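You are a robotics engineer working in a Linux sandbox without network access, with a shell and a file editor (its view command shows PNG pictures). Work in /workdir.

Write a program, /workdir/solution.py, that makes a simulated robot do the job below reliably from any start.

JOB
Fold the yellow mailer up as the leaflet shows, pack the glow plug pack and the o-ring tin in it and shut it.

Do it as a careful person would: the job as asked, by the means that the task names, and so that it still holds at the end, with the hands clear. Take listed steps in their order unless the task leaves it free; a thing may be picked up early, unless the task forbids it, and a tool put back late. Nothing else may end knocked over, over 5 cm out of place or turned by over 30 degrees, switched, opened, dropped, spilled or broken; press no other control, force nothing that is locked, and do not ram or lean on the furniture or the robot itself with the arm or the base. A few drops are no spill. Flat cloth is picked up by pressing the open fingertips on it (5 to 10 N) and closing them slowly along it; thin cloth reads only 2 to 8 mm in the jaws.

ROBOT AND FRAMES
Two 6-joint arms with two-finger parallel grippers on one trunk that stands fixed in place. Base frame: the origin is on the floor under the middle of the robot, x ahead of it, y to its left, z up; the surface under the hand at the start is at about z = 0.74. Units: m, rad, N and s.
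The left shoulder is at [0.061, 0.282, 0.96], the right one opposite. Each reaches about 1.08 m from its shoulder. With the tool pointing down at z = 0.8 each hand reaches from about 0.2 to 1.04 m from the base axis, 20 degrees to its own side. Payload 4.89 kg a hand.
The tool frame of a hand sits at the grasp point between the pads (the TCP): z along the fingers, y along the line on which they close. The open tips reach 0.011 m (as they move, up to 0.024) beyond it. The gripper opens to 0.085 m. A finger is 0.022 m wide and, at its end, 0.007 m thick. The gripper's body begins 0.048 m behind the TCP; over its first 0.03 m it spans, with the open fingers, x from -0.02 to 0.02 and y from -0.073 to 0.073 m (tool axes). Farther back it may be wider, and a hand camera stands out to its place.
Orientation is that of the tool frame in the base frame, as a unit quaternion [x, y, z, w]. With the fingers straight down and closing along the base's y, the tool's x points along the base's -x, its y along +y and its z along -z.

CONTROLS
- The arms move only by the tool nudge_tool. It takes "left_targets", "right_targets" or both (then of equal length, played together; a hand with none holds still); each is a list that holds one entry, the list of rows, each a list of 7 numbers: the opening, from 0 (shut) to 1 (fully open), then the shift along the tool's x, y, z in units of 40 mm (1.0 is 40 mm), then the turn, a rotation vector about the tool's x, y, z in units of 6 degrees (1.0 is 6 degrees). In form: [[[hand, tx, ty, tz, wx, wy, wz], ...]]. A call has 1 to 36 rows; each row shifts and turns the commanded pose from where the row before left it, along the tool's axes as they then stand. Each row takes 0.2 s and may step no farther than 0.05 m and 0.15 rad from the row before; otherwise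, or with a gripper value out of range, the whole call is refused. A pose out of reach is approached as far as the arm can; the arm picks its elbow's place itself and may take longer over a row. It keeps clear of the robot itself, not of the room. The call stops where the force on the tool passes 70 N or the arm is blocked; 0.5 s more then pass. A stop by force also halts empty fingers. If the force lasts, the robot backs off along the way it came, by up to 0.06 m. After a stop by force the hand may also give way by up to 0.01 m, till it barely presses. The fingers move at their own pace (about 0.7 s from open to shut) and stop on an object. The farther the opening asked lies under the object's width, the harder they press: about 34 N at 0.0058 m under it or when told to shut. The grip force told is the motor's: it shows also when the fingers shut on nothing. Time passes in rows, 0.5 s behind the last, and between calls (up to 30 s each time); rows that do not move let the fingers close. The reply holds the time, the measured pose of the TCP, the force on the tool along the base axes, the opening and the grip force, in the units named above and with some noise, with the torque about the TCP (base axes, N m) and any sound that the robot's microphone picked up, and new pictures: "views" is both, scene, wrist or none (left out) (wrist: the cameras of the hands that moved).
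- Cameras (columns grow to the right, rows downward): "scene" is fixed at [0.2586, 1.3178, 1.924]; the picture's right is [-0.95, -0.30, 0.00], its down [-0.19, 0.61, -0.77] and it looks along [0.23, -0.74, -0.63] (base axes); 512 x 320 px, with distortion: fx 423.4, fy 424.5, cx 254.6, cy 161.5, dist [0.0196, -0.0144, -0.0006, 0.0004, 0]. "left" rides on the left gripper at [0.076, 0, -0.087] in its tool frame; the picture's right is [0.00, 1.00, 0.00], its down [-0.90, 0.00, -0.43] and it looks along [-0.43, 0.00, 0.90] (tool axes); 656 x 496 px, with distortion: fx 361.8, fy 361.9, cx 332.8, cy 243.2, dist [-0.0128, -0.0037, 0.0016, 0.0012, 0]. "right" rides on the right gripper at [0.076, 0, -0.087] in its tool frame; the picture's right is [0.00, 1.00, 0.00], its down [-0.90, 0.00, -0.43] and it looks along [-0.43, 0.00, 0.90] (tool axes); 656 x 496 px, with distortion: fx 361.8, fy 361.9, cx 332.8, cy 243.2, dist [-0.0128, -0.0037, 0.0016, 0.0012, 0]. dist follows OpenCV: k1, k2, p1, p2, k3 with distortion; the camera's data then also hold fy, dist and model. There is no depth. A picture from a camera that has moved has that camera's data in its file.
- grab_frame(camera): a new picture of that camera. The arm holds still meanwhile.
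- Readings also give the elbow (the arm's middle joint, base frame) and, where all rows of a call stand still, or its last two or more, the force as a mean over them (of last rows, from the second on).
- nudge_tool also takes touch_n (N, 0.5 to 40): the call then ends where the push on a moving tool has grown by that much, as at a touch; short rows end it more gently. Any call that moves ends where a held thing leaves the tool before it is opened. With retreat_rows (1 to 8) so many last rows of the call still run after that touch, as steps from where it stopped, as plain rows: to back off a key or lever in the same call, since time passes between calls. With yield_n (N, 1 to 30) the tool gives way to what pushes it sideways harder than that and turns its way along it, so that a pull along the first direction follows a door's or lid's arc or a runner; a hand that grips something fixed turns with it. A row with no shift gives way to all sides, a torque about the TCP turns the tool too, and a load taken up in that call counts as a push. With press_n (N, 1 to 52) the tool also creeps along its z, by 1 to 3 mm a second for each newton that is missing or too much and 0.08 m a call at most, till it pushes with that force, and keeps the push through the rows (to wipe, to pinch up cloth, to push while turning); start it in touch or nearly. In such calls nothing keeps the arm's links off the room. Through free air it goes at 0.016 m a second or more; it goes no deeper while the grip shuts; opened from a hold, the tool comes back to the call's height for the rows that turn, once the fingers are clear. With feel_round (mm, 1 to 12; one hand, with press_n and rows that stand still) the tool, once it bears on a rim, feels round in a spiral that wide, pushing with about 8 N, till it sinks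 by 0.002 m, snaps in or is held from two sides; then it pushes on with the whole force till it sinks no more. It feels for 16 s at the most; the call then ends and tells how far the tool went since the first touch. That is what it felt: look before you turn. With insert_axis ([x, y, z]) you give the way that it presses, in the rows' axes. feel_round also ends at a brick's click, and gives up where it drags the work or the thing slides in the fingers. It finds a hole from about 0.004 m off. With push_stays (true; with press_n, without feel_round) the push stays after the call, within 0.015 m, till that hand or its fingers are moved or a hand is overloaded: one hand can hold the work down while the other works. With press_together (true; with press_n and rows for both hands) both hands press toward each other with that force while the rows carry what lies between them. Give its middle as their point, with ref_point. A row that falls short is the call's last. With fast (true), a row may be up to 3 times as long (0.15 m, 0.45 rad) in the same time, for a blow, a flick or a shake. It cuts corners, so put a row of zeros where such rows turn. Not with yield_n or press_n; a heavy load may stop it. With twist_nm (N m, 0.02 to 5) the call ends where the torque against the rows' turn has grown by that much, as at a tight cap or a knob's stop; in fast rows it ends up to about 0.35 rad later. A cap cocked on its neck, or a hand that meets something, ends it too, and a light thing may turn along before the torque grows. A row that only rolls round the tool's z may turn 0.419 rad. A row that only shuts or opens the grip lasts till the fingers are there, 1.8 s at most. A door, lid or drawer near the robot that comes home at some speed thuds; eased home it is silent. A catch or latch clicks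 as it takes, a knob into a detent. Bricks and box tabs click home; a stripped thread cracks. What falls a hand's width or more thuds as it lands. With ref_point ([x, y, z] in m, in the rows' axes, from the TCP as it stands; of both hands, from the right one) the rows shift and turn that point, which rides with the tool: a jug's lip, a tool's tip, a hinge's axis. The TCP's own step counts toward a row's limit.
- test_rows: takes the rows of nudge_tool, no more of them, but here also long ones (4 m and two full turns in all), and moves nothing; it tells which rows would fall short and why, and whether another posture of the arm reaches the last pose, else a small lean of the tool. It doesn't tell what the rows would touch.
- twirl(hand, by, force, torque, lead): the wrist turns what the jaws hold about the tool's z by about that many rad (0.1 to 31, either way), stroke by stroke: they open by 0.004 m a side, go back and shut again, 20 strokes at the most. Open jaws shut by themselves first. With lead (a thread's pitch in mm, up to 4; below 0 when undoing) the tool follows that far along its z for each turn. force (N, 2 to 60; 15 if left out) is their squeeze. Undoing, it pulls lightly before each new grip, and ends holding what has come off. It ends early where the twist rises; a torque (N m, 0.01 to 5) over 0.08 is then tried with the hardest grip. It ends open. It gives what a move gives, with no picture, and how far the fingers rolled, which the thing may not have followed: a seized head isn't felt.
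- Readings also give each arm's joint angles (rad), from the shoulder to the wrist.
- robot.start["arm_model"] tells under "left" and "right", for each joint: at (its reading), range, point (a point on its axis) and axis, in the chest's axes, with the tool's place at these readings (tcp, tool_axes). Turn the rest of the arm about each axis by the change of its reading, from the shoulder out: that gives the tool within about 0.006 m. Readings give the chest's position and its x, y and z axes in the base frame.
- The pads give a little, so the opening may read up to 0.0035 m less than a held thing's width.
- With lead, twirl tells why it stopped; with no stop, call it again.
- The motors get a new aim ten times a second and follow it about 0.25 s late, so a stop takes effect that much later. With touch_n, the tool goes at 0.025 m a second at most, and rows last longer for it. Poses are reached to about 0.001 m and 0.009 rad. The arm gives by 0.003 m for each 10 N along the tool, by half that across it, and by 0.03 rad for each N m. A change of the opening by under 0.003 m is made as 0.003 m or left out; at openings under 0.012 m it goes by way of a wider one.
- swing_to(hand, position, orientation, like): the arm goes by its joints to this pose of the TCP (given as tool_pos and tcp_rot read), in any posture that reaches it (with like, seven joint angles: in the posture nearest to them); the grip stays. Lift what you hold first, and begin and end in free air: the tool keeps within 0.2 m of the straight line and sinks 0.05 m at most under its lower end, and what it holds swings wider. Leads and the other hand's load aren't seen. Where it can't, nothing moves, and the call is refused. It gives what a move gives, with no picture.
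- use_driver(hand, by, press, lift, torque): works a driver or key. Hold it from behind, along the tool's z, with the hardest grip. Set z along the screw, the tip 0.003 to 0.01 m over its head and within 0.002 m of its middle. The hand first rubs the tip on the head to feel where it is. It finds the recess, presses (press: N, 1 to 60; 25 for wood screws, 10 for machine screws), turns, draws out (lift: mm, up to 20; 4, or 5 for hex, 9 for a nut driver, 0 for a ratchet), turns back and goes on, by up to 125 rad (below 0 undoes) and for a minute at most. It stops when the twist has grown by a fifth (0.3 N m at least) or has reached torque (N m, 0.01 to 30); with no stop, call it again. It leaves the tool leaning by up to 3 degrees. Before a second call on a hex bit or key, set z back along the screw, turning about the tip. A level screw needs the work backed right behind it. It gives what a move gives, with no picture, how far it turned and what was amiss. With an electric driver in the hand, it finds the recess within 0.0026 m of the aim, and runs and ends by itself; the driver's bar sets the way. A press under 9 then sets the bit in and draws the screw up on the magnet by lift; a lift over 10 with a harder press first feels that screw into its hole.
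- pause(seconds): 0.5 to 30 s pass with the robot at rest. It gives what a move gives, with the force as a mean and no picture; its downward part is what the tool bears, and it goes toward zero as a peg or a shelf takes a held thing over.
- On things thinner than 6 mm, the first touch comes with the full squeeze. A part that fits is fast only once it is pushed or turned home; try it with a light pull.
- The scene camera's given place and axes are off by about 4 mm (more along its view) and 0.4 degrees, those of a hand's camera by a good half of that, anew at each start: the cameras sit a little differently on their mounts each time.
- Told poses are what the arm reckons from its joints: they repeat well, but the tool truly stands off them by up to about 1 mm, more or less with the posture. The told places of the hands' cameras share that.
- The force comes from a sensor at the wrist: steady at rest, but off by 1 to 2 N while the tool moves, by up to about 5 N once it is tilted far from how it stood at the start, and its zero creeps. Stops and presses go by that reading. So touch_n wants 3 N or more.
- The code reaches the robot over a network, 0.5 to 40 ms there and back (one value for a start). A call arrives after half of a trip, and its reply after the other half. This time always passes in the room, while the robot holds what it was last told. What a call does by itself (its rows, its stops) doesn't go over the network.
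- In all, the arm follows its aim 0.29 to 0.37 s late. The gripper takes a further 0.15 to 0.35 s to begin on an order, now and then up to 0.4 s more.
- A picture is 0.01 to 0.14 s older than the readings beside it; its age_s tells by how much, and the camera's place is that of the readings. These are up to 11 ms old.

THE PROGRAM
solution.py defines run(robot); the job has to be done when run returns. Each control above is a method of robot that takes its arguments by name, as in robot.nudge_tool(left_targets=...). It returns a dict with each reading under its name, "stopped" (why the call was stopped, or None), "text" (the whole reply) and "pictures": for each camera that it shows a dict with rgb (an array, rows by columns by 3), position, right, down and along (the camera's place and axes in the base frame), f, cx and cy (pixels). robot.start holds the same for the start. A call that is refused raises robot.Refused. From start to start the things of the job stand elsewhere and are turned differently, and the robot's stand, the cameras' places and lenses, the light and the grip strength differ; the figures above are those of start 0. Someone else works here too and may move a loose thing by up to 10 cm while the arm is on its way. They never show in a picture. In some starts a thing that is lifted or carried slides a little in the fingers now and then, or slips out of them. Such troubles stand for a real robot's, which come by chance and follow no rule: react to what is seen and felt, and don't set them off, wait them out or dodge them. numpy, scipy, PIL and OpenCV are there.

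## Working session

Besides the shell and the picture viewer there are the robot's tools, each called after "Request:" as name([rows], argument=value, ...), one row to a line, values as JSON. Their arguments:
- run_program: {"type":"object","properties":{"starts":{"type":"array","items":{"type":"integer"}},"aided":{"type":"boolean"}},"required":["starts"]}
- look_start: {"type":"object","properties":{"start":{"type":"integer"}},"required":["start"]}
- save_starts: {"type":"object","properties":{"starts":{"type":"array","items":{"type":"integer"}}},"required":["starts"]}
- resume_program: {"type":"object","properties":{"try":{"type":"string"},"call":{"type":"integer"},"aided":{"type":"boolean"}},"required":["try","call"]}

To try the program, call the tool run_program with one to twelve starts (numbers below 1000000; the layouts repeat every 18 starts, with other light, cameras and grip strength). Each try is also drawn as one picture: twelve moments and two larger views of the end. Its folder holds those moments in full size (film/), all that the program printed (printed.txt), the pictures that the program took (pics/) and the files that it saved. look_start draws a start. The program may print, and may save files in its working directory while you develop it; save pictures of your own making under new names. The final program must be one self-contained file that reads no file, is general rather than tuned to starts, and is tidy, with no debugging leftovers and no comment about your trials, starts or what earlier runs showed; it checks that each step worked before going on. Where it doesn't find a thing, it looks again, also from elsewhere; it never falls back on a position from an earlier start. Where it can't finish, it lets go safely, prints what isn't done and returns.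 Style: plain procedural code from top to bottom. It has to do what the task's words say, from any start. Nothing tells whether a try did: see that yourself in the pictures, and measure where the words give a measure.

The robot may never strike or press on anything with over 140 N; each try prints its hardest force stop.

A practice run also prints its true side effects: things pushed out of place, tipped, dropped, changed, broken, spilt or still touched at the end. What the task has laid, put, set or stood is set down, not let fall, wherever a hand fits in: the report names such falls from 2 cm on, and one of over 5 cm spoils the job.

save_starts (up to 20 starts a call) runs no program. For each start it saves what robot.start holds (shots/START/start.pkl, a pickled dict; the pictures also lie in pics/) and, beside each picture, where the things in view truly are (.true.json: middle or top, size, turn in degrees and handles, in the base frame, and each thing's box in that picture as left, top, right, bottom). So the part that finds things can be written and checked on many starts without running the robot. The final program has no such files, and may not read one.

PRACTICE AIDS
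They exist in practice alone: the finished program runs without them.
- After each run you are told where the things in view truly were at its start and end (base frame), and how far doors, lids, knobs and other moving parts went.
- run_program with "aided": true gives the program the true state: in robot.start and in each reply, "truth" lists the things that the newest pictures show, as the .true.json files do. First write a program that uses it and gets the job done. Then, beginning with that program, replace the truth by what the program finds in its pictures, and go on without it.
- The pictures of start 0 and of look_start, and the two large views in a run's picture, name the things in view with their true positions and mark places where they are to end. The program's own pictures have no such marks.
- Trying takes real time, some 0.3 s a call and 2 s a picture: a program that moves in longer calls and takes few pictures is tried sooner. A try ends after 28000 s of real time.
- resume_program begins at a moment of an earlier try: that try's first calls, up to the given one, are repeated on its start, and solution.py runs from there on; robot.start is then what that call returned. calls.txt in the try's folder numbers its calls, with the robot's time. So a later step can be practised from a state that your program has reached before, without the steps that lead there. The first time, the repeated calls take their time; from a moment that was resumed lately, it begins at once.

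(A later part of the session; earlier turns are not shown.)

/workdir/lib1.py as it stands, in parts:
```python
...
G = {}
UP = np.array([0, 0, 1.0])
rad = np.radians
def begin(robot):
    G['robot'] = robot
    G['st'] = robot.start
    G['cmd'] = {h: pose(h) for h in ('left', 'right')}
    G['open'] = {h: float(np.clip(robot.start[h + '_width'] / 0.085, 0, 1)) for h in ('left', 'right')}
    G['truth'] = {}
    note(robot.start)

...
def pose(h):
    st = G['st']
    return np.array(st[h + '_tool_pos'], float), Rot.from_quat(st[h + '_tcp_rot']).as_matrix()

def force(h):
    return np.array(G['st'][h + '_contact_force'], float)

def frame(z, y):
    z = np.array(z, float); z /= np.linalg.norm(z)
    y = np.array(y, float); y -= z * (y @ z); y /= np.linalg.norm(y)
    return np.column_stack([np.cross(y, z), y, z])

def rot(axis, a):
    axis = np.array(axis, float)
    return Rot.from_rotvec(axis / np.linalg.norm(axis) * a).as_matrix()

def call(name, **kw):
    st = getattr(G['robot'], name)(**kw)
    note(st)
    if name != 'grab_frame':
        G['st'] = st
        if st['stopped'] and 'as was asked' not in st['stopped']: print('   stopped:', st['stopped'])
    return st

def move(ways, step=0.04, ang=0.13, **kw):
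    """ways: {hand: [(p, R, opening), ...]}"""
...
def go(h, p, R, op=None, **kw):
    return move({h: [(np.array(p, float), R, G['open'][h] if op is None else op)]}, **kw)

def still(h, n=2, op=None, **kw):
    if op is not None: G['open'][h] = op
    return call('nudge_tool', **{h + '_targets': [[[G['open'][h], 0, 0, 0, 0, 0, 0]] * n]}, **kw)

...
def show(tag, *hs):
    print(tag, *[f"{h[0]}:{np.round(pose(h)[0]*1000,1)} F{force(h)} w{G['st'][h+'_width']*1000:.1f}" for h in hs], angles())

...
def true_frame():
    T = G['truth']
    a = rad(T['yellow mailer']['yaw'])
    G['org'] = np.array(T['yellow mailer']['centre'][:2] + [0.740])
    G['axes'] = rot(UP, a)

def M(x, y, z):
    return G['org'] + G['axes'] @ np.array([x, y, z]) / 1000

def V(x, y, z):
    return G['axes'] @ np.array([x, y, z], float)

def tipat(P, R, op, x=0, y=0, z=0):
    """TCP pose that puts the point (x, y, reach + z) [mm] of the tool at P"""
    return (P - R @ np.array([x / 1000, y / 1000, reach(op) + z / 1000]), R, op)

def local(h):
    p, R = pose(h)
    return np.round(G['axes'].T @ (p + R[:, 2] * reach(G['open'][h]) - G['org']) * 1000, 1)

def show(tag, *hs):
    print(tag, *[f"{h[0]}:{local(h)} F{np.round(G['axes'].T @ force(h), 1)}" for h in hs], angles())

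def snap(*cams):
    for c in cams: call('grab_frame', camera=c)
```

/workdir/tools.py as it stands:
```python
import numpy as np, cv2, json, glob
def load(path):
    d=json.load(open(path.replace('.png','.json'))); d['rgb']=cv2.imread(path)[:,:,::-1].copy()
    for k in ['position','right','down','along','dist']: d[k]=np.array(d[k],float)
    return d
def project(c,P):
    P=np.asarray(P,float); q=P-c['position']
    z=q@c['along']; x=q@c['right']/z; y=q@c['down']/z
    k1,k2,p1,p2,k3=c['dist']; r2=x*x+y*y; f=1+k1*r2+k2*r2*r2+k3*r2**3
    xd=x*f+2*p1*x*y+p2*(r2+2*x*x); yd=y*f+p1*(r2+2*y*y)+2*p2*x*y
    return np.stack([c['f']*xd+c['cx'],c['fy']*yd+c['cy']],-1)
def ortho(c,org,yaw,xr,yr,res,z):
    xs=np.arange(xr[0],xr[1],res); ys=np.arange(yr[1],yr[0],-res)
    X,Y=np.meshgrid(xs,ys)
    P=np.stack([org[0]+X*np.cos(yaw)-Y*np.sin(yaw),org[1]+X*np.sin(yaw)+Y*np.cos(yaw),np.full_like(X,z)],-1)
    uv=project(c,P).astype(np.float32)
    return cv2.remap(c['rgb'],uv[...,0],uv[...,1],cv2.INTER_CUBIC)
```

```bash
cd /workdir; cat lib1.py > solution.py; cat >> solution.py <<'EOF'

def run(robot):
    begin(robot); true_frame()
    t = rad(35)
    RL = frame(V(np.sin(t),0,-np.cos(t)), V(0,-1,0))   # camera outward (left)
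    if RL[1,0] < 0: RL = RL @ rot(UP, np.pi)
    move({'left':[tipat(M(30,35,80),RL,0,x=11), tipat(M(30,35,6),RL,0,x=11)]})
    still('left', 8, press_n=35, push_stays=True, insert_axis=list(RL.T@-UP))
    RR = frame(-UP, V(0,1,0))
    if RR[1,0] > 0: RR = RR @ rot(UP, np.pi)
    sy = np.sign(RR[:,1]@V(0,1,0))
    X=30
    move({'right':[tipat(M(X,-116,80),RR,0,y=6*sy), tipat(M(X,-116,5),RR,0,y=6*sy)]})
    move({'right':[tipat(M(X,-116,-5),RR,0,y=6*sy)]}, touch_n=3, step=0.002)
    z0 = local('right')[2]-0.3
    move({'right':[tipat(M(X,-116,z0),RR,0,y=6*sy)]})
    for y in np.arange(-108,-96,1.0):
        move({'right':[tipat(M(X,y,z0),RR,0,y=6*sy)]})
        if force('right')@V(0,-1,0) > 12: break
    show(f'y {y:.1f}','right','left')
    r = 59.1; y0 = y + r
    a0=0
    for a1 in (10,20,30,40,50):
        move({'right':[tipat(M(X,y0-r*np.cos(rad(a)),z0+r*np.sin(rad(a))),RR,0,y=6*sy) for a in np.linspace(a0,a1,3)[1:]]})
        a0=a1
        show(f'a {a1}','right')
    snap('right')
    move({'right':[tipat(M(X,-130,40),RR,0,y=6*sy)]})
    show('free','right')
    call('pause',seconds=10)
    show('free','right')
EOF
```

```text
(no output)
```

Request:
run_program(starts=[16], aided=true)

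```text
start 16: the program ran to its end; ended at 35 s after 20 calls; force stops 0; side effects: spares mailer is still touched; picture: runs/008_start16/film.png
truly, at the start (base frame, m): yellow mailer middle [0.612, 0.0, 0.741], turned -89.0 degrees; glow plug pack middle [0.701, 0.25, 0.748], turned -83.0 degrees; yellow mailer inside top [0.616, 0.0, 0.743], turned -89.0 degrees; o-ring tin middle [0.539, -0.286, 0.748], turned -61.0 degrees; yellow mailer left inner wall middle [0.608, 0.178, 0.741], turned to -0.0 degrees (shut 90.0, open 0.0); yellow mailer left wall top middle [0.609, 0.146, 0.741], turned to -0.0 degrees (shut 90.0, open 0.0); yellow mailer left front ear middle [0.531, 0.101, 0.741], turned to -0.0 degrees (shut 90.0, open 0.0); yellow mailer right inner wall middle [0.616, -0.178, 0.741], turned to -0.0 degrees (shut 90.0, open 0.0); yellow mailer left outer wall middle [0.61, 0.113, 0.741], turned to -0.0 degrees (shut 90.0, open 0.0); yellow mailer right wall top middle [0.616, -0.146, 0.741], turned to -0.0 degrees (shut 90.0, open 0.0); yellow mailer right back ear middle [0.694, -0.101, 0.741], turned to 0.0 degrees (shut 90.0, open 0.0); yellow mailer right outer wall middle [0.615, -0.113, 0.741], turned to -0.0 degrees (shut 90.0, open 0.0); yellow mailer left back ear middle [0.69, 0.104, 0.741], turned to 0.0 degrees (shut 90.0, open 0.0); yellow mailer front wall middle [0.532, -0.002, 0.741], turned to 0.0 degrees (shut 90.0, open 0.0); yellow mailer right lid wing middle [0.775, -0.09, 0.741], turned to 0.0 degrees (shut 90.0, open 0.0); yellow mailer right front ear middle [0.535, -0.104, 0.741], turned to -0.0 degrees (shut 90.0, open 0.0)
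truly, at the end (base frame, m): yellow mailer middle [0.616, 0.0, 0.741], turned -89.0 degrees; glow plug pack middle [0.701, 0.25, 0.748], turned -83.0 degrees; yellow mailer inside top [0.62, 0.0, 0.743], turned -89.0 degrees; o-ring tin middle [0.539, -0.286, 0.748], turned -61.0 degrees; yellow mailer back wall middle [0.697, 0.002, 0.742], turned to 0.0 degrees (shut 90.0, open 0.0); yellow mailer front wall middle [0.537, -0.002, 0.752], turned to 20.9 degrees (shut 90.0, open 0.0); yellow mailer right back ear middle [0.698, -0.101, 0.742], turned to 0.0 degrees (shut 90.0, open 0.0); yellow mailer right outer wall middle [0.618, -0.113, 0.742], turned to 0.0 degrees (shut 90.0, open 0.0); yellow mailer right front ear middle [0.541, -0.105, 0.751], turned to 0.0 degrees (shut 90.0, open 0.0); yellow mailer right wall top middle [0.619, -0.146, 0.742], turned to -0.0 degrees (shut 90.0, open 0.0); yellow mailer lid middle [0.776, 0.004, 0.742], turned to -0.0 degrees (shut 90.0, open 0.0); yellow mailer left back ear middle [0.693, 0.104, 0.742], turned to 0.1 degrees (shut 90.0, open 0.0); yellow mailer left outer wall middle [0.613, 0.113, 0.742], turned to 0.1 degrees (shut 90.0, open 0.0); yellow mailer right lid wing middle [0.779, -0.09, 0.742], turned to -0.0 degrees (shut 90.0, open 0.0); yellow mailer left front ear middle [0.535, 0.1, 0.751], turned to 0.0 degrees (shut 90.0, open 0.0); yellow mailer right inner wall middle [0.62, -0.178, 0.742], turned to -0.0 degrees (shut 90.0, open 0.0)
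truly, parts that move: yellow mailer left inner wall turns from 90 (shut) to 0 (open) degrees: -0 at the start, -0 to -0 on the way, -0 at the end; yellow mailer left wall top turns from 90 (shut) to 0 (open) degrees: -0 at the start, -0 to -0 on the way, -0 at the end; yellow mailer left front ear turns from 90 (shut) to 0 (open) degrees: -0 at the start, -0 to -0 on the way, 0 at the end; yellow mailer right inner wall turns from 90 (shut) to 0 (open) degrees: -0 at the start, -0 to -0 on the way, -0 at the end; yellow mailer left outer wall turns from 90 (shut) to 0 (open) degrees: -0 at the start, -0 to 0.1 on the way, 0.1 at the end; yellow mailer right wall top turns from 90 (shut) to 0 (open) degrees: -0 at the start, -0 to -0 on the way, -0 at the end; yellow mailer right back ear turns from 90 (shut) to 0 (open) degrees: 0 at the start, 0 to 0 on the way, 0 at the end; yellow mailer right outer wall turns from 90 (shut) to 0 (open) degrees: -0 at the start, -0 to -0 on the way, 0 at the end
y -102.0 r:[  29.9 -111.5    0.1] F[  0.1 -12.5   6.1] l:[38.8 37.2  8.9] F[-3.5 -1.6 33.1]  | [0.615, 0.0, 0.741] -89.0 t0
a 10 r:[  29.7 -111.1    7.3] F[-0.2 -9.4 -0.8] fw=7 | [0.615, 0.0, 0.741] -89.0 t0
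a 20 r:[  29.9 -108.3   17.6] F[  0.2 -10.9  -0.8] fw=17 | [0.616, 0.0, 0.741] -89.0 t0
a 30 r:[  29.8 -103.9   27.4] F[ -0.5 -12.    1.6] fw=28 | [0.616, 0.0, 0.741] -89.0 t0
a 40 r:[ 29.6 -97.6  37.3] F[  1.2 -10.6   3.8] fw=40 | [0.616, 0.0, 0.741] -89.0 t0
a 50 r:[ 29.8 -90.1  45.1] F[ 0.4 -9.1  4.3] fw=50 | [0.616, 0.0, 0.741] -89.0 t0
free r:[  29.9 -135.6   39.4] F[-0.  -0.3  0.3] fw=21 | [0.616, 0.0, 0.741] -89.0 t0
free r:[  29.8 -135.6   39.2] F[ 0.2  0.2 -0.2] fw=21 | [0.616, 0.0, 0.741] -89.0 t0
```

```bash
cd /workdir; cat lib1.py > solution.py; cat >> solution.py <<'EOF'

def run(robot):
    begin(robot); true_frame()
    t = rad(40)
    RL = frame(V(np.sin(t),0,-np.cos(t)), V(0,-1,0))   # camera outward (left)
    if RL[1,0] < 0: RL = RL @ rot(UP, np.pi)
    RR = frame(-UP, V(0,1,0))
    if RR[1,0] > 0: RR = RR @ rot(UP, np.pi)
    sy = np.sign(RR[:,1]@V(0,1,0))
    X=30
    move({'left':[tipat(M(0,35,80),RL,0,x=11), tipat(M(0,35,6),RL,0,x=11)], 'right':[tipat(M(X+100,-116,180),RR,0,y=6*sy)]*2})
    still('left', 8, press_n=40, push_stays=True, insert_axis=list(RL.T@-UP))
    move({'right':[tipat(M(X,-116,80),RR,0,y=6*sy), tipat(M(X,-116,5),RR,0,y=6*sy)]})
    move({'right':[tipat(M(X,-116,-5),RR,0,y=6*sy)]}, touch_n=3, step=0.002)
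    z0 = local('right')[2]
    move({'right':[tipat(M(X,-116,z0),RR,0,y=6*sy)]})
    for y in np.arange(-107,-96,1.5):
        move({'right':[tipat(M(X,y,z0),RR,0,y=6*sy)]})
        if force('right')@V(0,-1,0) > 11: break
    r = 59.1; y0 = y + r
    move({'right':[tipat(M(X,y0-r*np.cos(rad(a)),z0+r*np.sin(rad(a))),RR,0,y=6*sy) for a in np.arange(5,66,5)]})
    show(f'a 65','right')
    move({'right':[tipat(M(X,-112,55),RR,0,y=6*sy), tipat(M(X,-112,20),RR,0,y=6*sy)]})
    show('free','right')
    true_frame()
    R1 = rot(V(0,1,0), rad(20)) @ RR
    R2 = rot(V(1,0,0), rad(30)) @ R1
    def pt(a, r=48):
        a = rad(a)
        return M(X, -51.4 - r*np.cos(a) - 1.4*np.sin(a), 1.4 + r*np.sin(a) - 1.4*np.cos(a))
    move({'right':[tipat(pt(20),R2,0,y=6*sy), tipat(pt(40),R2,0,y=6*sy), tipat(pt(60),R2,0,y=6*sy)]}, step=0.005)
    a0 = 60
    out=[]
    for a1 in (90,105,120,135,150):
        move({'right':[tipat(pt(a),R1 if a>=90 else R2,0,y=6*sy) for a in np.arange(a0,a1+1,15)]}, step=0.005)
        b = G['truth']['front wall']['now']; F = G['axes'].T@force('right')
        a0 = a1-45
        move({'right':[tipat(pt(a),R1 if a>=90 else R2,0,y=6*sy) for a in np.arange(a1,a0-1,-15)]}, step=0.005)
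        print(a1, b, G['truth']['front wall']['now'], np.round(F,1), np.round(-F[1]*np.sin(rad(b))-F[2]*np.cos(rad(b)),1))
    call('pause',seconds=30)
    show('free','right')
EOF
```

```text
(no output)
```

Request:
run_program(starts=[16,34,8], aided=true)

```text
start 16: the program ran to its end; ended at 83 s after 24 calls; force stops 0; side effects: spares mailer is still touched; spares mailer front is still touched; picture: runs/009_start16/film.png
truly, at the start (base frame, m): yellow mailer middle [0.612, 0.0, 0.741], turned -89.0 degrees; glow plug pack middle [0.701, 0.25, 0.748], turned -83.0 degrees; yellow mailer inside top [0.616, 0.0, 0.743], turned -89.0 degrees; o-ring tin middle [0.539, -0.286, 0.748], turned -61.0 degrees; yellow mailer left inner wall middle [0.608, 0.178, 0.741], turned to -0.0 degrees (shut 90.0, open 0.0); yellow mailer left wall top middle [0.609, 0.146, 0.741], turned to -0.0 degrees (shut 90.0, open 0.0); yellow mailer left front ear middle [0.531, 0.101, 0.741], turned to -0.0 degrees (shut 90.0, open 0.0); yellow mailer right inner wall middle [0.616, -0.178, 0.741], turned to -0.0 degrees (shut 90.0, open 0.0); yellow mailer left outer wall middle [0.61, 0.113, 0.741], turned to -0.0 degrees (shut 90.0, open 0.0); yellow mailer right wall top middle [0.616, -0.146, 0.741], turned to -0.0 degrees (shut 90.0, open 0.0); yellow mailer right back ear middle [0.694, -0.101, 0.741], turned to 0.0 degrees (shut 90.0, open 0.0); yellow mailer right outer wall middle [0.615, -0.113, 0.741], turned to -0.0 degrees (shut 90.0, open 0.0); yellow mailer left back ear middle [0.69, 0.104, 0.741], turned to 0.0 degrees (shut 90.0, open 0.0); yellow mailer front wall middle [0.532, -0.002, 0.741], turned to 0.0 degrees (shut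 90.0, open 0.0); yellow mailer right lid wing middle [0.775, -0.09, 0.741], turned to 0.0 degrees (shut 90.0, open 0.0); yellow mailer right front ear middle [0.535, -0.104, 0.741], turned to -0.0 degrees (shut 90.0, open 0.0)
truly, at the end (base frame, m): yellow mailer middle [0.616, 0.0, 0.741], turned -88.0 degrees; glow plug pack middle [0.701, 0.25, 0.748], turned -83.0 degrees; yellow mailer inside top [0.62, 0.0, 0.743], turned -88.0 degrees; o-ring tin middle [0.539, -0.286, 0.748], turned -61.0 degrees; yellow mailer back wall middle [0.698, 0.002, 0.742], turned to 0.0 degrees (shut 90.0, open 0.0); yellow mailer front wall middle [0.574, -0.002, 0.769], turned to 109.0 degrees (shut 90.0, open 0.0); yellow mailer right front ear middle [0.574, -0.104, 0.769], turned to -8.0 degrees (shut 90.0, open 0.0); yellow mailer left back ear middle [0.693, 0.105, 0.742], turned to 0.1 degrees (shut 90.0, open 0.0); yellow mailer right outer wall middle [0.62, -0.113, 0.742], turned to 0.0 degrees (shut 90.0, open 0.0); yellow mailer left outer wall middle [0.613, 0.113, 0.742], turned to 0.0 degrees (shut 90.0, open 0.0); yellow mailer right back ear middle [0.699, -0.1, 0.742], turned to 0.0 degrees (shut 90.0, open 0.0); yellow mailer left front ear middle [0.568, 0.1, 0.769], turned to -8.0 degrees (shut 90.0, open 0.0); yellow mailer lid middle [0.777, 0.005, 0.742], turned to -0.0 degrees (shut 90.0, open 0.0); yellow mailer right wall top middle [0.621, -0.146, 0.742], turned to -0.0 degrees (shut 90.0, open 0.0); yellow mailer left wall top middle [0.612, 0.145, 0.742], turned to 0.0 degrees (shut 90.0, open 0.0); yellow mailer left lid wing middle [0.774, 0.098, 0.742], turned to -0.0 degrees (shut 90.0, open 0.0)
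truly, parts that move: yellow mailer left inner wall turns from 90 (shut) to 0 (open) degrees: -0 at the start, -0 to -0 on the way, -0 at the end; yellow mailer left wall top turns from 90 (shut) to 0 (open) degrees: -0 at the start, -0 to -0 on the way, 0 at the end; yellow mailer left front ear turns from 90 (shut) to 0 (open) degrees: -0 at the start, -19.4 to -0 on the way, -8 at the end; yellow mailer right inner wall turns from 90 (shut) to 0 (open) degrees: -0 at the start, -0 to -0 on the way, -0 at the end; yellow mailer left outer wall turns from 90 (shut) to 0 (open) degrees: -0 at the start, -0 to 0.1 on the way, 0 at the end; yellow mailer right wall top turns from 90 (shut) to 0 (open) degrees: -0 at the start, -0 to -0 on the way, -0 at the end; yellow mailer right back ear turns from 90 (shut) to 0 (open) degrees: 0 at the start, 0 to 0 on the way, 0 at the end; yellow mailer right outer wall turns from 90 (shut) to 0 (open) degrees: -0 at the start, -0 to 0.1 on the way, 0 at the end
a 65 r:[ 30.4 -74.3  54.6] F[ 1.  -6.6  5.9] fw=68 | [0.616, 0.0, 0.741] -88.0 t0
free r:[  29.9 -118.4   19.5] F[-0.1 -0.2  0.1] fw=31 | [0.616, 0.0, 0.741] -88.0 t0
90 96.1 54.4 [-1.5 -2.4  0.7] 2.5
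105 108.2 66.5 [ 0.3 -2.6 -0.9] 2.2
120 121.5 79.0 [ 0.3 -3.4  0. ] 2.9
135 134.9 96.0 [-1.5 -3.9  2.2] 4.3
150 144.4 108.9 [  1.1 -13.    9.5] 15.3
free r:[ 29.9 -46.1  48.2] F[-0.  -0.7 -0.2] fw=109 lfe=-8 rfe=-8 | [0.616, 0.0, 0.741] -88.0 t0

start 34: the program ran to its end; ended at 83 s after 23 calls; force stops 0; side effects: spares mailer is still touched; spares mailer front is still touched; picture: runs/009_start34/film.png
truly, at the start (base frame, m): yellow mailer middle [0.612, 0.0, 0.741], turned -89.0 degrees; glow plug pack middle [0.701, 0.25, 0.748], turned -83.0 degrees; yellow mailer inside top [0.616, 0.0, 0.743], turned -89.0 degrees; o-ring tin middle [0.539, -0.286, 0.748], turned -61.0 degrees; yellow mailer left inner wall middle [0.608, 0.178, 0.741], turned to -0.0 degrees (shut 90.0, open 0.0); yellow mailer left wall top middle [0.609, 0.146, 0.741], turned to -0.0 degrees (shut 90.0, open 0.0); yellow mailer right inner wall middle [0.616, -0.178, 0.741], turned to -0.0 degrees (shut 90.0, open 0.0); yellow mailer left outer wall middle [0.61, 0.113, 0.741], turned to -0.0 degrees (shut 90.0, open 0.0); yellow mailer left back ear middle [0.69, 0.104, 0.741], turned to 0.0 degrees (shut 90.0, open 0.0); yellow mailer right wall top middle [0.616, -0.146, 0.741], turned to -0.0 degrees (shut 90.0, open 0.0); yellow mailer right outer wall middle [0.615, -0.113, 0.741], turned to -0.0 degrees (shut 90.0, open 0.0); yellow mailer left lid wing middle [0.771, 0.097, 0.741], turned to 0.0 degrees (shut 90.0, open 0.0); yellow mailer right back ear middle [0.694, -0.101, 0.741], turned to 0.0 degrees (shut 90.0, open 0.0); yellow mailer left front ear middle [0.531, 0.101, 0.741], turned to -0.0 degrees (shut 90.0, open 0.0); yellow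 mailer right front ear middle [0.535, -0.104, 0.741], turned to -0.0 degrees (shut 90.0, open 0.0); yellow mailer right lid wing middle [0.775, -0.09, 0.741], turned to 0.0 degrees (shut 90.0, open 0.0)
truly, at the end (base frame, m): yellow mailer middle [0.615, -0.001, 0.741], turned -88.0 degrees; glow plug pack middle [0.701, 0.25, 0.748], turned -83.0 degrees; yellow mailer inside top [0.619, 0.0, 0.743], turned -88.0 degrees; o-ring tin middle [0.539, -0.286, 0.748], turned -61.0 degrees; yellow mailer back wall middle [0.697, 0.002, 0.742], turned to 0.0 degrees (shut 90.0, open 0.0); yellow mailer front wall middle [0.574, -0.002, 0.769], turned to 109.1 degrees (shut 90.0, open 0.0); yellow mailer right front ear middle [0.573, -0.104, 0.769], turned to -8.4 degrees (shut 90.0, open 0.0); yellow mailer left back ear middle [0.692, 0.104, 0.742], turned to 0.0 degrees (shut 90.0, open 0.0); yellow mailer right outer wall middle [0.619, -0.114, 0.742], turned to 0.0 degrees (shut 90.0, open 0.0); yellow mailer left outer wall middle [0.612, 0.112, 0.742], turned to 0.0 degrees (shut 90.0, open 0.0); yellow mailer right back ear middle [0.698, -0.1, 0.742], turned to 0.0 degrees (shut 90.0, open 0.0); yellow mailer left front ear middle [0.567, 0.1, 0.769], turned to -8.4 degrees (shut 90.0, open 0.0); yellow mailer lid middle [0.776, 0.005, 0.742], turned to -0.0 degrees (shut 90.0, open 0.0); yellow mailer left wall top middle [0.611, 0.145, 0.742], turned to -0.0 degrees (shut 90.0, open 0.0); yellow mailer left lid wing middle [0.773, 0.098, 0.742], turned to 0.0 degrees (shut 90.0, open 0.0); yellow mailer right inner wall middle [0.621, -0.178, 0.742], turned to -0.0 degrees (shut 90.0, open 0.0)
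truly, parts that move: yellow mailer left inner wall turns from 90 (shut) to 0 (open) degrees: -0 at the start, -0 to -0 on the way, -0 at the end; yellow mailer left wall top turns from 90 (shut) to 0 (open) degrees: -0 at the start, -0 to -0 on the way, -0 at the end; yellow mailer right inner wall turns from 90 (shut) to 0 (open) degrees: -0 at the start, -0 to -0 on the way, -0 at the end; yellow mailer left outer wall turns from 90 (shut) to 0 (open) degrees: -0 at the start, -0 to 0.1 on the way, 0 at the end; yellow mailer left back ear turns from 90 (shut) to 0 (open) degrees: 0 at the start, 0 to 0 on the way, 0 at the end; yellow mailer right wall top turns from 90 (shut) to 0 (open) degrees: -0 at the start, -0 to -0 on the way, 0 at the end; yellow mailer right outer wall turns from 90 (shut) to 0 (open) degrees: -0 at the start, -0 to 0.1 on the way, 0 at the end; yellow mailer left lid wing turns from 90 (shut) to 0 (open) degrees: 0 at the start, 0 to 0 on the way, 0 at the end
a 65 r:[ 30.3 -76.1  54.5] F[ 1.  -6.3  4.8] fw=68 | [0.615, 0.0, 0.741] -88.0 t0
free r:[  30.  -118.4   19.3] F[ 0.9 -0.6  0.4] fw=31 | [0.615, 0.0, 0.741] -88.0 t0
90 97.4 55.2 [ 2.7 -3.1  0.1] 3.1
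105 109.4 66.4 [ 3.4 -3.2  0.3] 3.1
120 122.2 79.3 [ 1.1 -2.6  1.5] 3.0
135 134.9 96.7 [ 2.6 -4.7  1.9] 4.7
150 144.6 109.3 [  4.  -13.2  10.8] 16.5
free r:[ 29.8 -46.2  48.5] F[ 2.7 -0.7  1. ] fw=109 lfe=-8 rfe=-8 | [0.615, -0.001, 0.741] -88.0 t0

start 8: the program ran to its end; ended at 83 s after 22 calls; force stops 0; side effects: spares mailer is still touched; spares mailer front is still touched; picture: runs/009_start8/film.png
truly, at the start (base frame, m): yellow mailer middle [0.603, -0.12, 0.741], turned -95.0 degrees; glow plug pack middle [0.822, 0.186, 0.748], turned -43.0 degrees; yellow mailer inside top [0.607, -0.12, 0.743], turned -95.0 degrees; o-ring tin middle [0.73, -0.315, 0.748], turned -41.0 degrees; yellow mailer right inner wall middle [0.587, -0.297, 0.741], turned to -0.0 degrees (shut 90.0, open 0.0); yellow mailer right wall top middle [0.59, -0.265, 0.741], turned to -0.0 degrees (shut 90.0, open 0.0); yellow mailer right outer wall middle [0.593, -0.232, 0.741], turned to -0.0 degrees (shut 90.0, open 0.0); yellow mailer right back ear middle [0.673, -0.229, 0.741], turned to 0.0 degrees (shut 90.0, open 0.0); yellow mailer right lid wing middle [0.755, -0.228, 0.741], turned to 0.0 degrees (shut 90.0, open 0.0); yellow mailer right front ear middle [0.515, -0.214, 0.741], turned to -0.0 degrees (shut 90.0, open 0.0); yellow mailer back wall middle [0.684, -0.127, 0.741], turned to -0.0 degrees (shut 90.0, open 0.0); yellow mailer lid middle [0.763, -0.134, 0.741], turned to -0.0 degrees (shut 90.0, open 0.0); yellow mailer front wall middle [0.523, -0.112, 0.741], turned to 0.0 degrees (shut 90.0, open 0.0)
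truly, at the end (base frame, m): yellow mailer middle [0.606, -0.12, 0.741], turned -95.0 degrees; glow plug pack middle [0.822, 0.186, 0.748], turned -43.0 degrees; yellow mailer inside top [0.61, -0.121, 0.743], turned -95.0 degrees; o-ring tin middle [0.73, -0.315, 0.748], turned -41.0 degrees; yellow mailer back wall middle [0.687, -0.127, 0.742], turned to 0.0 degrees (shut 90.0, open 0.0); yellow mailer front wall middle [0.564, -0.117, 0.769], turned to 107.9 degrees (shut 90.0, open 0.0); yellow mailer right front ear middle [0.552, -0.218, 0.769], turned to -8.0 degrees (shut 90.0, open 0.0); yellow mailer left back ear middle [0.694, -0.025, 0.742], turned to 0.0 degrees (shut 90.0, open 0.0); yellow mailer right outer wall middle [0.597, -0.233, 0.742], turned to 0.0 degrees (shut 90.0, open 0.0); yellow mailer left outer wall middle [0.616, -0.008, 0.742], turned to 0.0 degrees (shut 90.0, open 0.0); yellow mailer right back ear middle [0.677, -0.229, 0.742], turned to 0.0 degrees (shut 90.0, open 0.0); yellow mailer left front ear middle [0.569, -0.014, 0.769], turned to -8.0 degrees (shut 90.0, open 0.0); yellow mailer lid middle [0.766, -0.134, 0.742], turned to -0.0 degrees (shut 90.0, open 0.0); yellow mailer left wall top middle [0.619, 0.025, 0.742], turned to -0.0 degrees (shut 90.0, open 0.0); yellow mailer left lid wing middle [0.774, -0.041, 0.742], turned to -0.0 degrees (shut 90.0, open 0.0); yellow mailer right lid wing middle [0.758, -0.227, 0.742], turned to -0.0 degrees (shut 90.0, open 0.0)
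truly, parts that move: yellow mailer right inner wall turns from 90 (shut) to 0 (open) degrees: -0 at the start, -0 to -0 on the way, -0 at the end; yellow mailer right wall top turns from 90 (shut) to 0 (open) degrees: -0 at the start, -0 to -0 on the way, -0 at the end; yellow mailer right outer wall turns from 90 (shut) to 0 (open) degrees: -0 at the start, -0 to -0 on the way, 0 at the end; yellow mailer right back ear turns from 90 (shut) to 0 (open) degrees: 0 at the start, 0 to 0 on the way, 0 at the end; yellow mailer right lid wing turns from 90 (shut) to 0 (open) degrees: 0 at the start, 0 to 0 on the way, -0 at the end; yellow mailer right front ear turns from 90 (shut) to 0 (open) degrees: -0 at the start, -19.3 to -0 on the way, -8 at the end; yellow mailer back wall turns from 90 (shut) to 0 (open) degrees: -0 at the start, -0 to -0 on the way, 0 at the end; yellow mailer lid turns from 90 (shut) to 0 (open) degrees: -0 at the start, -0 to -0 on the way, -0 at the end
a 65 r:[ 30.4 -77.1  54.7] F[ 0.9 -5.2  4.3] fw=67 | [0.605, -0.12, 0.741] -95.0 t0
free r:[  30.  -118.6   19.6] F[0.  0.  0.7] fw=30 | [0.605, -0.12, 0.741] -95.0 t0
90 96.2 53.6 [-0.7 -4.  -0.4] 3.9
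105 107.7 65.4 [-2.8 -4.1 -1.1] 3.5
120 121.7 78.1 [-1.2 -3.9  0.5] 3.6
135 134.6 95.3 [-2.7 -3.4  2.6] 4.3
150 144.4 108.1 [ -1.9 -13.5  11. ] 16.8
free r:[ 29.8 -46.6  48.1] F[-1.7 -1.3  0.3] fw=108 lfe=-8 rfe=-8 | [0.606, -0.12, 0.741] -95.0 t0
```

```bash
cd /workdir; cat lib1.py > solution.py; cat >> solution.py <<'EOF'

def run(robot):
    begin(robot)
    D = frame(-UP,[0,1,0])
    a = rad(25.4)
    R = frame([0,np.cos(a),np.sin(a)],[1,0,0])
    if R[2,0] < 0: R = R @ rot(UP,np.pi)
    cam = np.array([0.55,-0.17,1.06])
    go('left',[0.55,0.15,0.98],D,0)
    for RR in (R @ rot(UP,0), ):
        p = cam - RR @ np.array([0.076,0,-0.087])
        call('swing_to', hand='right', position=list(p), orientation=list(Rot.from_matrix(RR).as_quat()))
    G['cmd']['right']=pose('right')
    print(G['st']['right_joint angles'])
    snap('right')
    go('left',[0.55,0.15,0.98],rot(UP,-np.pi/2)@D,0); snap('right')
    still('left',6,op=0.6); snap('right')
    still('left',6,op=1); snap('right')
EOF
```

```text
(no output)
```

Request:
run_program(starts=[16])

```text
start 16: the program crashed; ended at 1 s after 2 calls; force stops 0; side effects: none; picture: runs/010_start16/film.png
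truly, at the start (base frame, m): yellow mailer middle [0.612, 0.0, 0.741], turned -89.0 degrees; glow plug pack middle [0.701, 0.25, 0.748], turned -83.0 degrees; yellow mailer inside top [0.616, 0.0, 0.743], turned -89.0 degrees; o-ring tin middle [0.539, -0.286, 0.748], turned -61.0 degrees; yellow mailer left inner wall middle [0.608, 0.178, 0.741], turned to -0.0 degrees (shut 90.0, open 0.0); yellow mailer left wall top middle [0.609, 0.146, 0.741], turned to -0.0 degrees (shut 90.0, open 0.0); yellow mailer left front ear middle [0.531, 0.101, 0.741], turned to -0.0 degrees (shut 90.0, open 0.0); yellow mailer right inner wall middle [0.616, -0.178, 0.741], turned to -0.0 degrees (shut 90.0, open 0.0); yellow mailer left outer wall middle [0.61, 0.113, 0.741], turned to -0.0 degrees (shut 90.0, open 0.0); yellow mailer right wall top middle [0.616, -0.146, 0.741], turned to -0.0 degrees (shut 90.0, open 0.0); yellow mailer right back ear middle [0.694, -0.101, 0.741], turned to 0.0 degrees (shut 90.0, open 0.0); yellow mailer right outer wall middle [0.615, -0.113, 0.741], turned to -0.0 degrees (shut 90.0, open 0.0); yellow mailer left back ear middle [0.69, 0.104, 0.741], turned to 0.0 degrees (shut 90.0, open 0.0); yellow mailer front wall middle [0.532, -0.002, 0.741], turned to 0.0 degrees (shut 90.0, open 0.0); yellow mailer right lid wing middle [0.775, -0.09, 0.741], turned to 0.0 degrees (shut 90.0, open 0.0); yellow mailer right front ear middle [0.535, -0.104, 0.741], turned to -0.0 degrees (shut 90.0, open 0.0)
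truly, at the end (base frame, m): yellow mailer middle [0.612, 0.0, 0.741], turned -89.0 degrees; glow plug pack middle [0.701, 0.25, 0.748], turned -83.0 degrees; yellow mailer inside top [0.616, 0.0, 0.743], turned -89.0 degrees; o-ring tin middle [0.539, -0.286, 0.748], turned -61.0 degrees; yellow mailer left front ear middle [0.531, 0.101, 0.741], turned to -0.0 degrees (shut 90.0, open 0.0); yellow mailer left wall top middle [0.609, 0.146, 0.741], turned to -0.0 degrees (shut 90.0, open 0.0); yellow mailer left inner wall middle [0.608, 0.178, 0.741], turned to -0.0 degrees (shut 90.0, open 0.0); yellow mailer left outer wall middle [0.61, 0.113, 0.741], turned to -0.0 degrees (shut 90.0, open 0.0); yellow mailer left back ear middle [0.69, 0.104, 0.741], turned to 0.0 degrees (shut 90.0, open 0.0); yellow mailer front wall middle [0.532, -0.002, 0.741], turned to 0.0 degrees (shut 90.0, open 0.0); yellow mailer back wall middle [0.694, 0.002, 0.741], turned to -0.0 degrees (shut 90.0, open 0.0); yellow mailer left lid wing middle [0.771, 0.097, 0.741], turned to 0.0 degrees (shut 90.0, open 0.0); yellow mailer right front ear middle [0.535, -0.104, 0.741], turned to -0.0 degrees (shut 90.0, open 0.0); yellow mailer lid middle [0.773, 0.004, 0.741], turned to -0.0 degrees (shut 90.0, open 0.0); yellow mailer right outer wall middle [0.615, -0.113, 0.741], turned to -0.0 degrees (shut 90.0, open 0.0); yellow mailer right inner wall middle [0.616, -0.178, 0.741], turned to -0.0 degrees (shut 90.0, open 0.0)
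truly, parts that move: yellow mailer left inner wall turns from 90 (shut) to 0 (open) degrees: -0 at the start, -0 to -0 on the way, -0 at the end; yellow mailer left wall top turns from 90 (shut) to 0 (open) degrees: -0 at the start, -0 to -0 on the way, -0 at the end; yellow mailer left front ear turns from 90 (shut) to 0 (open) degrees: -0 at the start, -0 to -0 on the way, -0 at the end; yellow mailer right inner wall turns from 90 (shut) to 0 (open) degrees: -0 at the start, -0 to -0 on the way, -0 at the end; yellow mailer left outer wall turns from 90 (shut) to 0 (open) degrees: -0 at the start, -0 to -0 on the way, -0 at the end; yellow mailer right wall top turns from 90 (shut) to 0 (open) degrees: -0 at the start, -0 to -0 on the way, -0 at the end; yellow mailer right back ear turns from 90 (shut) to 0 (open) degrees: 0 at the start, 0 to 0 on the way, 0 at the end; yellow mailer right outer wall turns from 90 (shut) to 0 (open) degrees: -0 at the start, -0 to -0 on the way, -0 at the end
Traceback (most recent call last):
  File "solution.py", line 128, in run
    call('swing_to', hand='right', position=list(p), orientation=list(Rot.from_matrix(RR).as_quat()))
    ~~~~^^^^^^^^^^^^^^^^^^^^^^^^^^^^^^^^^^^^^^^^^^^^^^^^^^^^^^^^^^^^^^^^^^^^^^^^^^^^^^^^^^^^^^^^^^^^^
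  File "solution.py", line 39, in call
    st = getattr(G['robot'], name)(**kw)
Refused: it found no way there; nothing moved
```

```bash
cd /workdir; python3 -c "
from tools import *
fs=sorted(glob.glob('runs/010*/pics/*right.png'))[1:]
res=0.0006; out=[]
for f in fs:
    c=load(f)
    xs=np.arange(-0.12,0.12,res); zs=np.arange(0.27,-0.05,-res)
    X,Z=np.meshgrid(xs,zs)
    P=np.stack([0.55+X,np.full_like(X,0.15),0.98+Z],-1)
    uv=project(c,P).astype(np.float32)
    o=cv2.remap(c['rgb'],uv[...,0],uv[...,1],cv2.INTER_CUBIC)[:,:,::-1]
    o=(255*(o/255.)**0.5).astype(np.uint8).copy()
    for x in np.arange(-0.12,0.12,0.02):
        u=int(round((x+0.12)/res)); cv2.line(o,(u,0),(u,o.shape[0]),(0,0,255),1); cv2.putText(o,str(int(round(x*1000))),(u+2,12),0,0.35,(255,0,0))
    for z in np.arange(-0.04,0.27,0.02):
        v=int(round((0.27-z)/res)); cv2.line(o,(0,v),(o.shape[1],v),(0,0,255),1); cv2.putText(o,str(int(round(z*1000))),(2,v-2),0,0.35,(255,0,0))
    out.append(o)
cv2.imwrite('tmp/a.png',np.hstack(out))
"
```

```text
Traceback (most recent call last):
  File "<string>", line 18, in <module>
    cv2.imwrite('tmp/a.png',np.hstack(out))
                            ~~~~~~~~~^^^^^
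ValueError: need at least one array to concatenate
```

View /workdir/tmp/a.png

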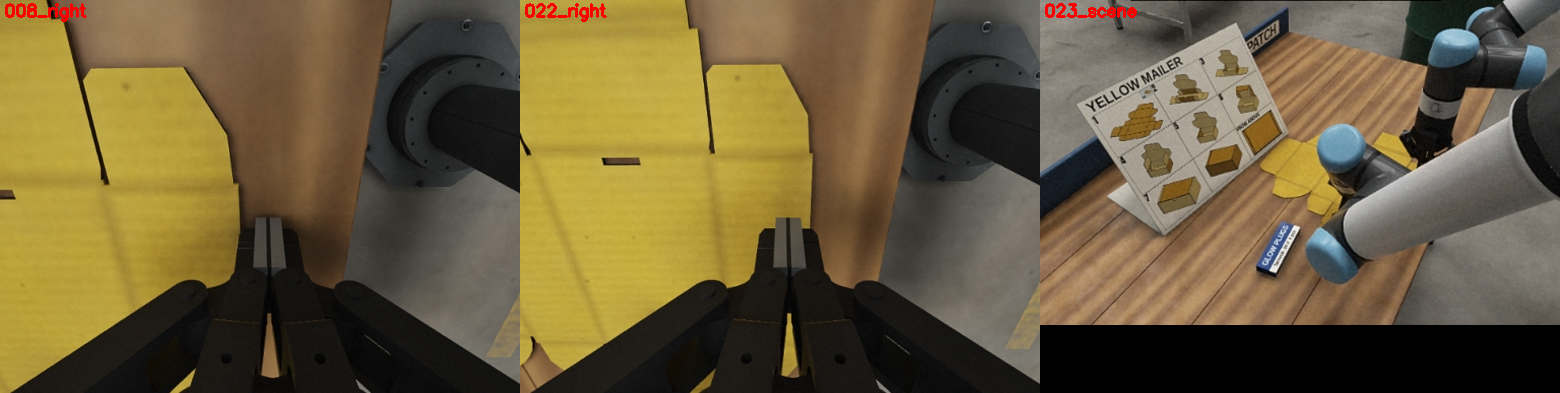

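```bash
cd /workdir; cat lib1.py > solution.py; cat >> solution.py <<'EOF'

def run(robot):
    begin(robot)
    a = rad(45-25.4)
    R = frame([0,np.cos(a),-np.sin(a)],[1,0,0])
    if R[2,0] < 0: R = R @ rot(UP,np.pi)
    D = frame([0,-1,-1],[0,1,-1])
    P = np.array([0.55,0.08,0.86])
    cam = P - 0.09*D[:,2] - 0.33*np.array([0,.707,-.707])
    go('left',P,D,0)
    go('right',cam - R @ np.array([0.076,0,-0.087]),R,1)
    print(G['st']['right_joint angles'])
    snap('right')
    go('left',P,D@rot(UP,np.pi/2),0); snap('right')
    print(G['st']['left_joint angles'])
    still('left',6,op=0.6); snap('right')
    still('left',6,op=1); snap('right')
EOF
```

```text
(no output)
```

Request:
run_program(starts=[16], aided=true)

```text
start 16: the program ran to its end; ended at 14 s after 9 calls; force stops 0; side effects: none; picture: runs/011_start16/film.png
truly, at the start (base frame, m): yellow mailer middle [0.612, 0.0, 0.741], turned -89.0 degrees; glow plug pack middle [0.701, 0.25, 0.748], turned -83.0 degrees; yellow mailer inside top [0.616, 0.0, 0.743], turned -89.0 degrees; o-ring tin middle [0.539, -0.286, 0.748], turned -61.0 degrees; yellow mailer left inner wall middle [0.608, 0.178, 0.741], turned to -0.0 degrees (shut 90.0, open 0.0); yellow mailer left wall top middle [0.609, 0.146, 0.741], turned to -0.0 degrees (shut 90.0, open 0.0); yellow mailer left front ear middle [0.531, 0.101, 0.741], turned to -0.0 degrees (shut 90.0, open 0.0); yellow mailer right inner wall middle [0.616, -0.178, 0.741], turned to -0.0 degrees (shut 90.0, open 0.0); yellow mailer left outer wall middle [0.61, 0.113, 0.741], turned to -0.0 degrees (shut 90.0, open 0.0); yellow mailer right wall top middle [0.616, -0.146, 0.741], turned to -0.0 degrees (shut 90.0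, open 0.0); yellow mailer right back ear middle [0.694, -0.101, 0.741], turned to 0.0 degrees (shut 90.0, open 0.0); yellow mailer right outer wall middle [0.615, -0.113, 0.741], turned to -0.0 degrees (shut 90.0, open 0.0); yellow mailer left back ear middle [0.69, 0.104, 0.741], turned to 0.0 degrees (shut 90.0, open 0.0); yellow mailer front wall middle [0.532, -0.002, 0.741], turned to 0.0 degrees (shut 90.0, open 0.0); yellow mailer right lid wing middle [0.775, -0.09, 0.741], turned to 0.0 degrees (shut 90.0, open 0.0); yellow mailer right front ear middle [0.535, -0.104, 0.741], turned to -0.0 degrees (shut 90.0, open 0.0)
truly, at the end (base frame, m): yellow mailer middle [0.612, 0.0, 0.741], turned -89.0 degrees; glow plug pack middle [0.701, 0.25, 0.748], turned -83.0 degrees; yellow mailer inside top [0.616, 0.0, 0.743], turned -89.0 degrees; o-ring tin middle [0.539, -0.286, 0.748], turned -61.0 degrees; yellow mailer left front ear middle [0.531, 0.101, 0.741], turned to -0.0 degrees (shut 90.0, open 0.0); yellow mailer left outer wall middle [0.61, 0.113, 0.741], turned to -0.0 degrees (shut 90.0, open 0.0); yellow mailer front wall middle [0.532, -0.002, 0.741], turned to 0.0 degrees (shut 90.0, open 0.0); yellow mailer left wall top middle [0.609, 0.146, 0.741], turned to -0.0 degrees (shut 90.0, open 0.0); yellow mailer left inner wall middle [0.608, 0.178, 0.741], turned to -0.0 degrees (shut 90.0, open 0.0); yellow mailer left back ear middle [0.69, 0.104, 0.741], turned to 0.0 degrees (shut 90.0, open 0.0); yellow mailer back wall middle [0.694, 0.002, 0.741], turned to -0.0 degrees (shut 90.0, open 0.0); yellow mailer right front ear middle [0.535, -0.104, 0.741], turned to -0.0 degrees (shut 90.0, open 0.0); yellow mailer right outer wall middle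 [0.615, -0.113, 0.741], turned to -0.0 degrees (shut 90.0, open 0.0); yellow mailer left lid wing middle [0.771, 0.097, 0.741], turned to 0.0 degrees (shut 90.0, open 0.0); yellow mailer right back ear middle [0.694, -0.101, 0.741], turned to 0.0 degrees (shut 90.0, open 0.0); yellow mailer right wall top middle [0.616, -0.146, 0.741], turned to -0.0 degrees (shut 90.0, open 0.0)
truly, parts that move: yellow mailer left inner wall turns from 90 (shut) to 0 (open) degrees: -0 at the start, -0 to -0 on the way, -0 at the end; yellow mailer left wall top turns from 90 (shut) to 0 (open) degrees: -0 at the start, -0 to -0 on the way, -0 at the end; yellow mailer left front ear turns from 90 (shut) to 0 (open) degrees: -0 at the start, -0 to -0 on the way, -0 at the end; yellow mailer right inner wall turns from 90 (shut) to 0 (open) degrees: -0 at the start, -0 to -0 on the way, -0 at the end; yellow mailer left outer wall turns from 90 (shut) to 0 (open) degrees: -0 at the start, -0 to -0 on the way, -0 at the end; yellow mailer right wall top turns from 90 (shut) to 0 (open) degrees: -0 at the start, -0 to -0 on the way, -0 at the end; yellow mailer right back ear turns from 90 (shut) to 0 (open) degrees: 0 at the start, 0 to 0 on the way, 0 at the end; yellow mailer right outer wall turns from 90 (shut) to 0 (open) degrees: -0 at the start, -0 to -0 on the way, -0 at the end
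[0.051, 0.227, 0.0, 2.037, 2.41, 0.346, 1.726]
[0.07, 0.429, 0.0, 2.107, 2.609, 0.789, -1.47]
```

```bash
cd /workdir; python3 -c "
from tools import *
fs=sorted(glob.glob('runs/011*/pics/*right.png'))[1:]
res=0.0006; out=[]
for f in fs:
    c=load(f)
    xs=np.arange(-0.12,0.12,res); zs=np.arange(0.27,-0.05,-res)
    X,Z=np.meshgrid(xs,zs)
    P=np.stack([0.55+X,0.08+Z*.7071,0.86+Z*.7071],-1)
    uv=project(c,P).astype(np.float32)
    o=cv2.remap(c['rgb'],uv[...,0],uv[...,1],cv2.INTER_CUBIC)[:,:,::-1]
    o=(255*(o/255.)**0.6).astype(np.uint8).copy()
    for x in np.arange(-0.12,0.12,0.02):
        u=int(round((x+0.12)/res)); cv2.line(o,(u,0),(u,o.shape[0]),(0,0,255),1); cv2.putText(o,str(int(round(x*1000))),(u+2,12),0,0.35,(255,0,0))
    for z in np.arange(-0.04,0.27,0.02):
        v=int(round((0.27-z)/res)); cv2.line(o,(0,v),(o.shape[1],v),(0,0,255),1); cv2.putText(o,str(int(round(z*1000))),(2,v-2),0,0.35,(255,0,0))
    out.append(o)
cv2.imwrite('tmp/a.png',np.hstack(out))
"
```

```text
(no output)
```

View /workdir/tmp/a.png

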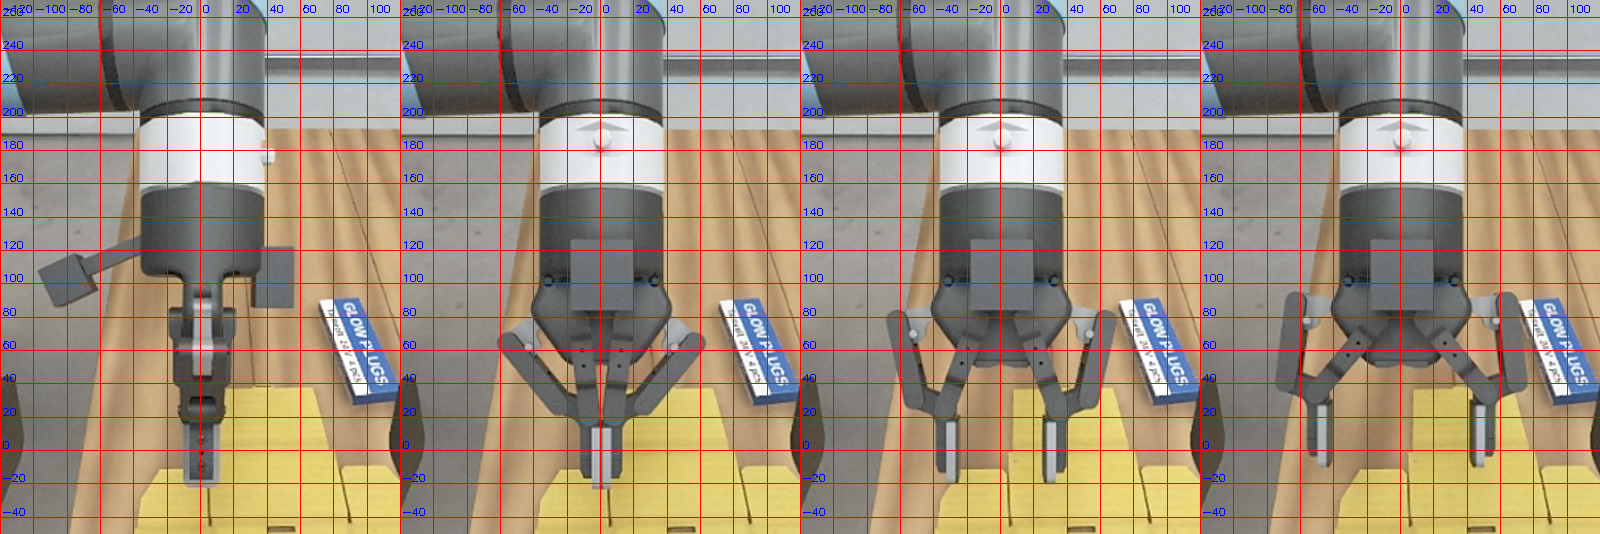

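```bash
cd /workdir; python3 -c "
from tools import *
res=0.0045; out=[]
for s in range(18):
    c=load(f'shots/{s}/pics/000_scene.png')
    o=ortho(c,(0,0),-np.pi/2,(-0.75,0.75),(0.35,1.2),res,0.74)[:,:,::-1].copy()
    for y in np.arange(0.4,1.2,0.1):
        v=int(round((1.2-y)/res)); cv2.line(o,(0,v),(o.shape[1],v),(255,0,0),1); cv2.putText(o,f'{y:.1f}',(2,v-2),0,0.35,(255,255,255))
    cv2.line(o,(int(0.75/res),0),(int(0.75/res),o.shape[0]),(255,0,0),1)
    cv2.putText(o,str(s),(300,15),0,0.5,(0,0,255),2)
    out.append(o)
out+=[out[0]*0]*2
cv2.imwrite('tmp/a.png',np.vstack([np.hstack(out[i:i+4]) for i in range(0,20,4)]))
"
```

```text
(no output)
```

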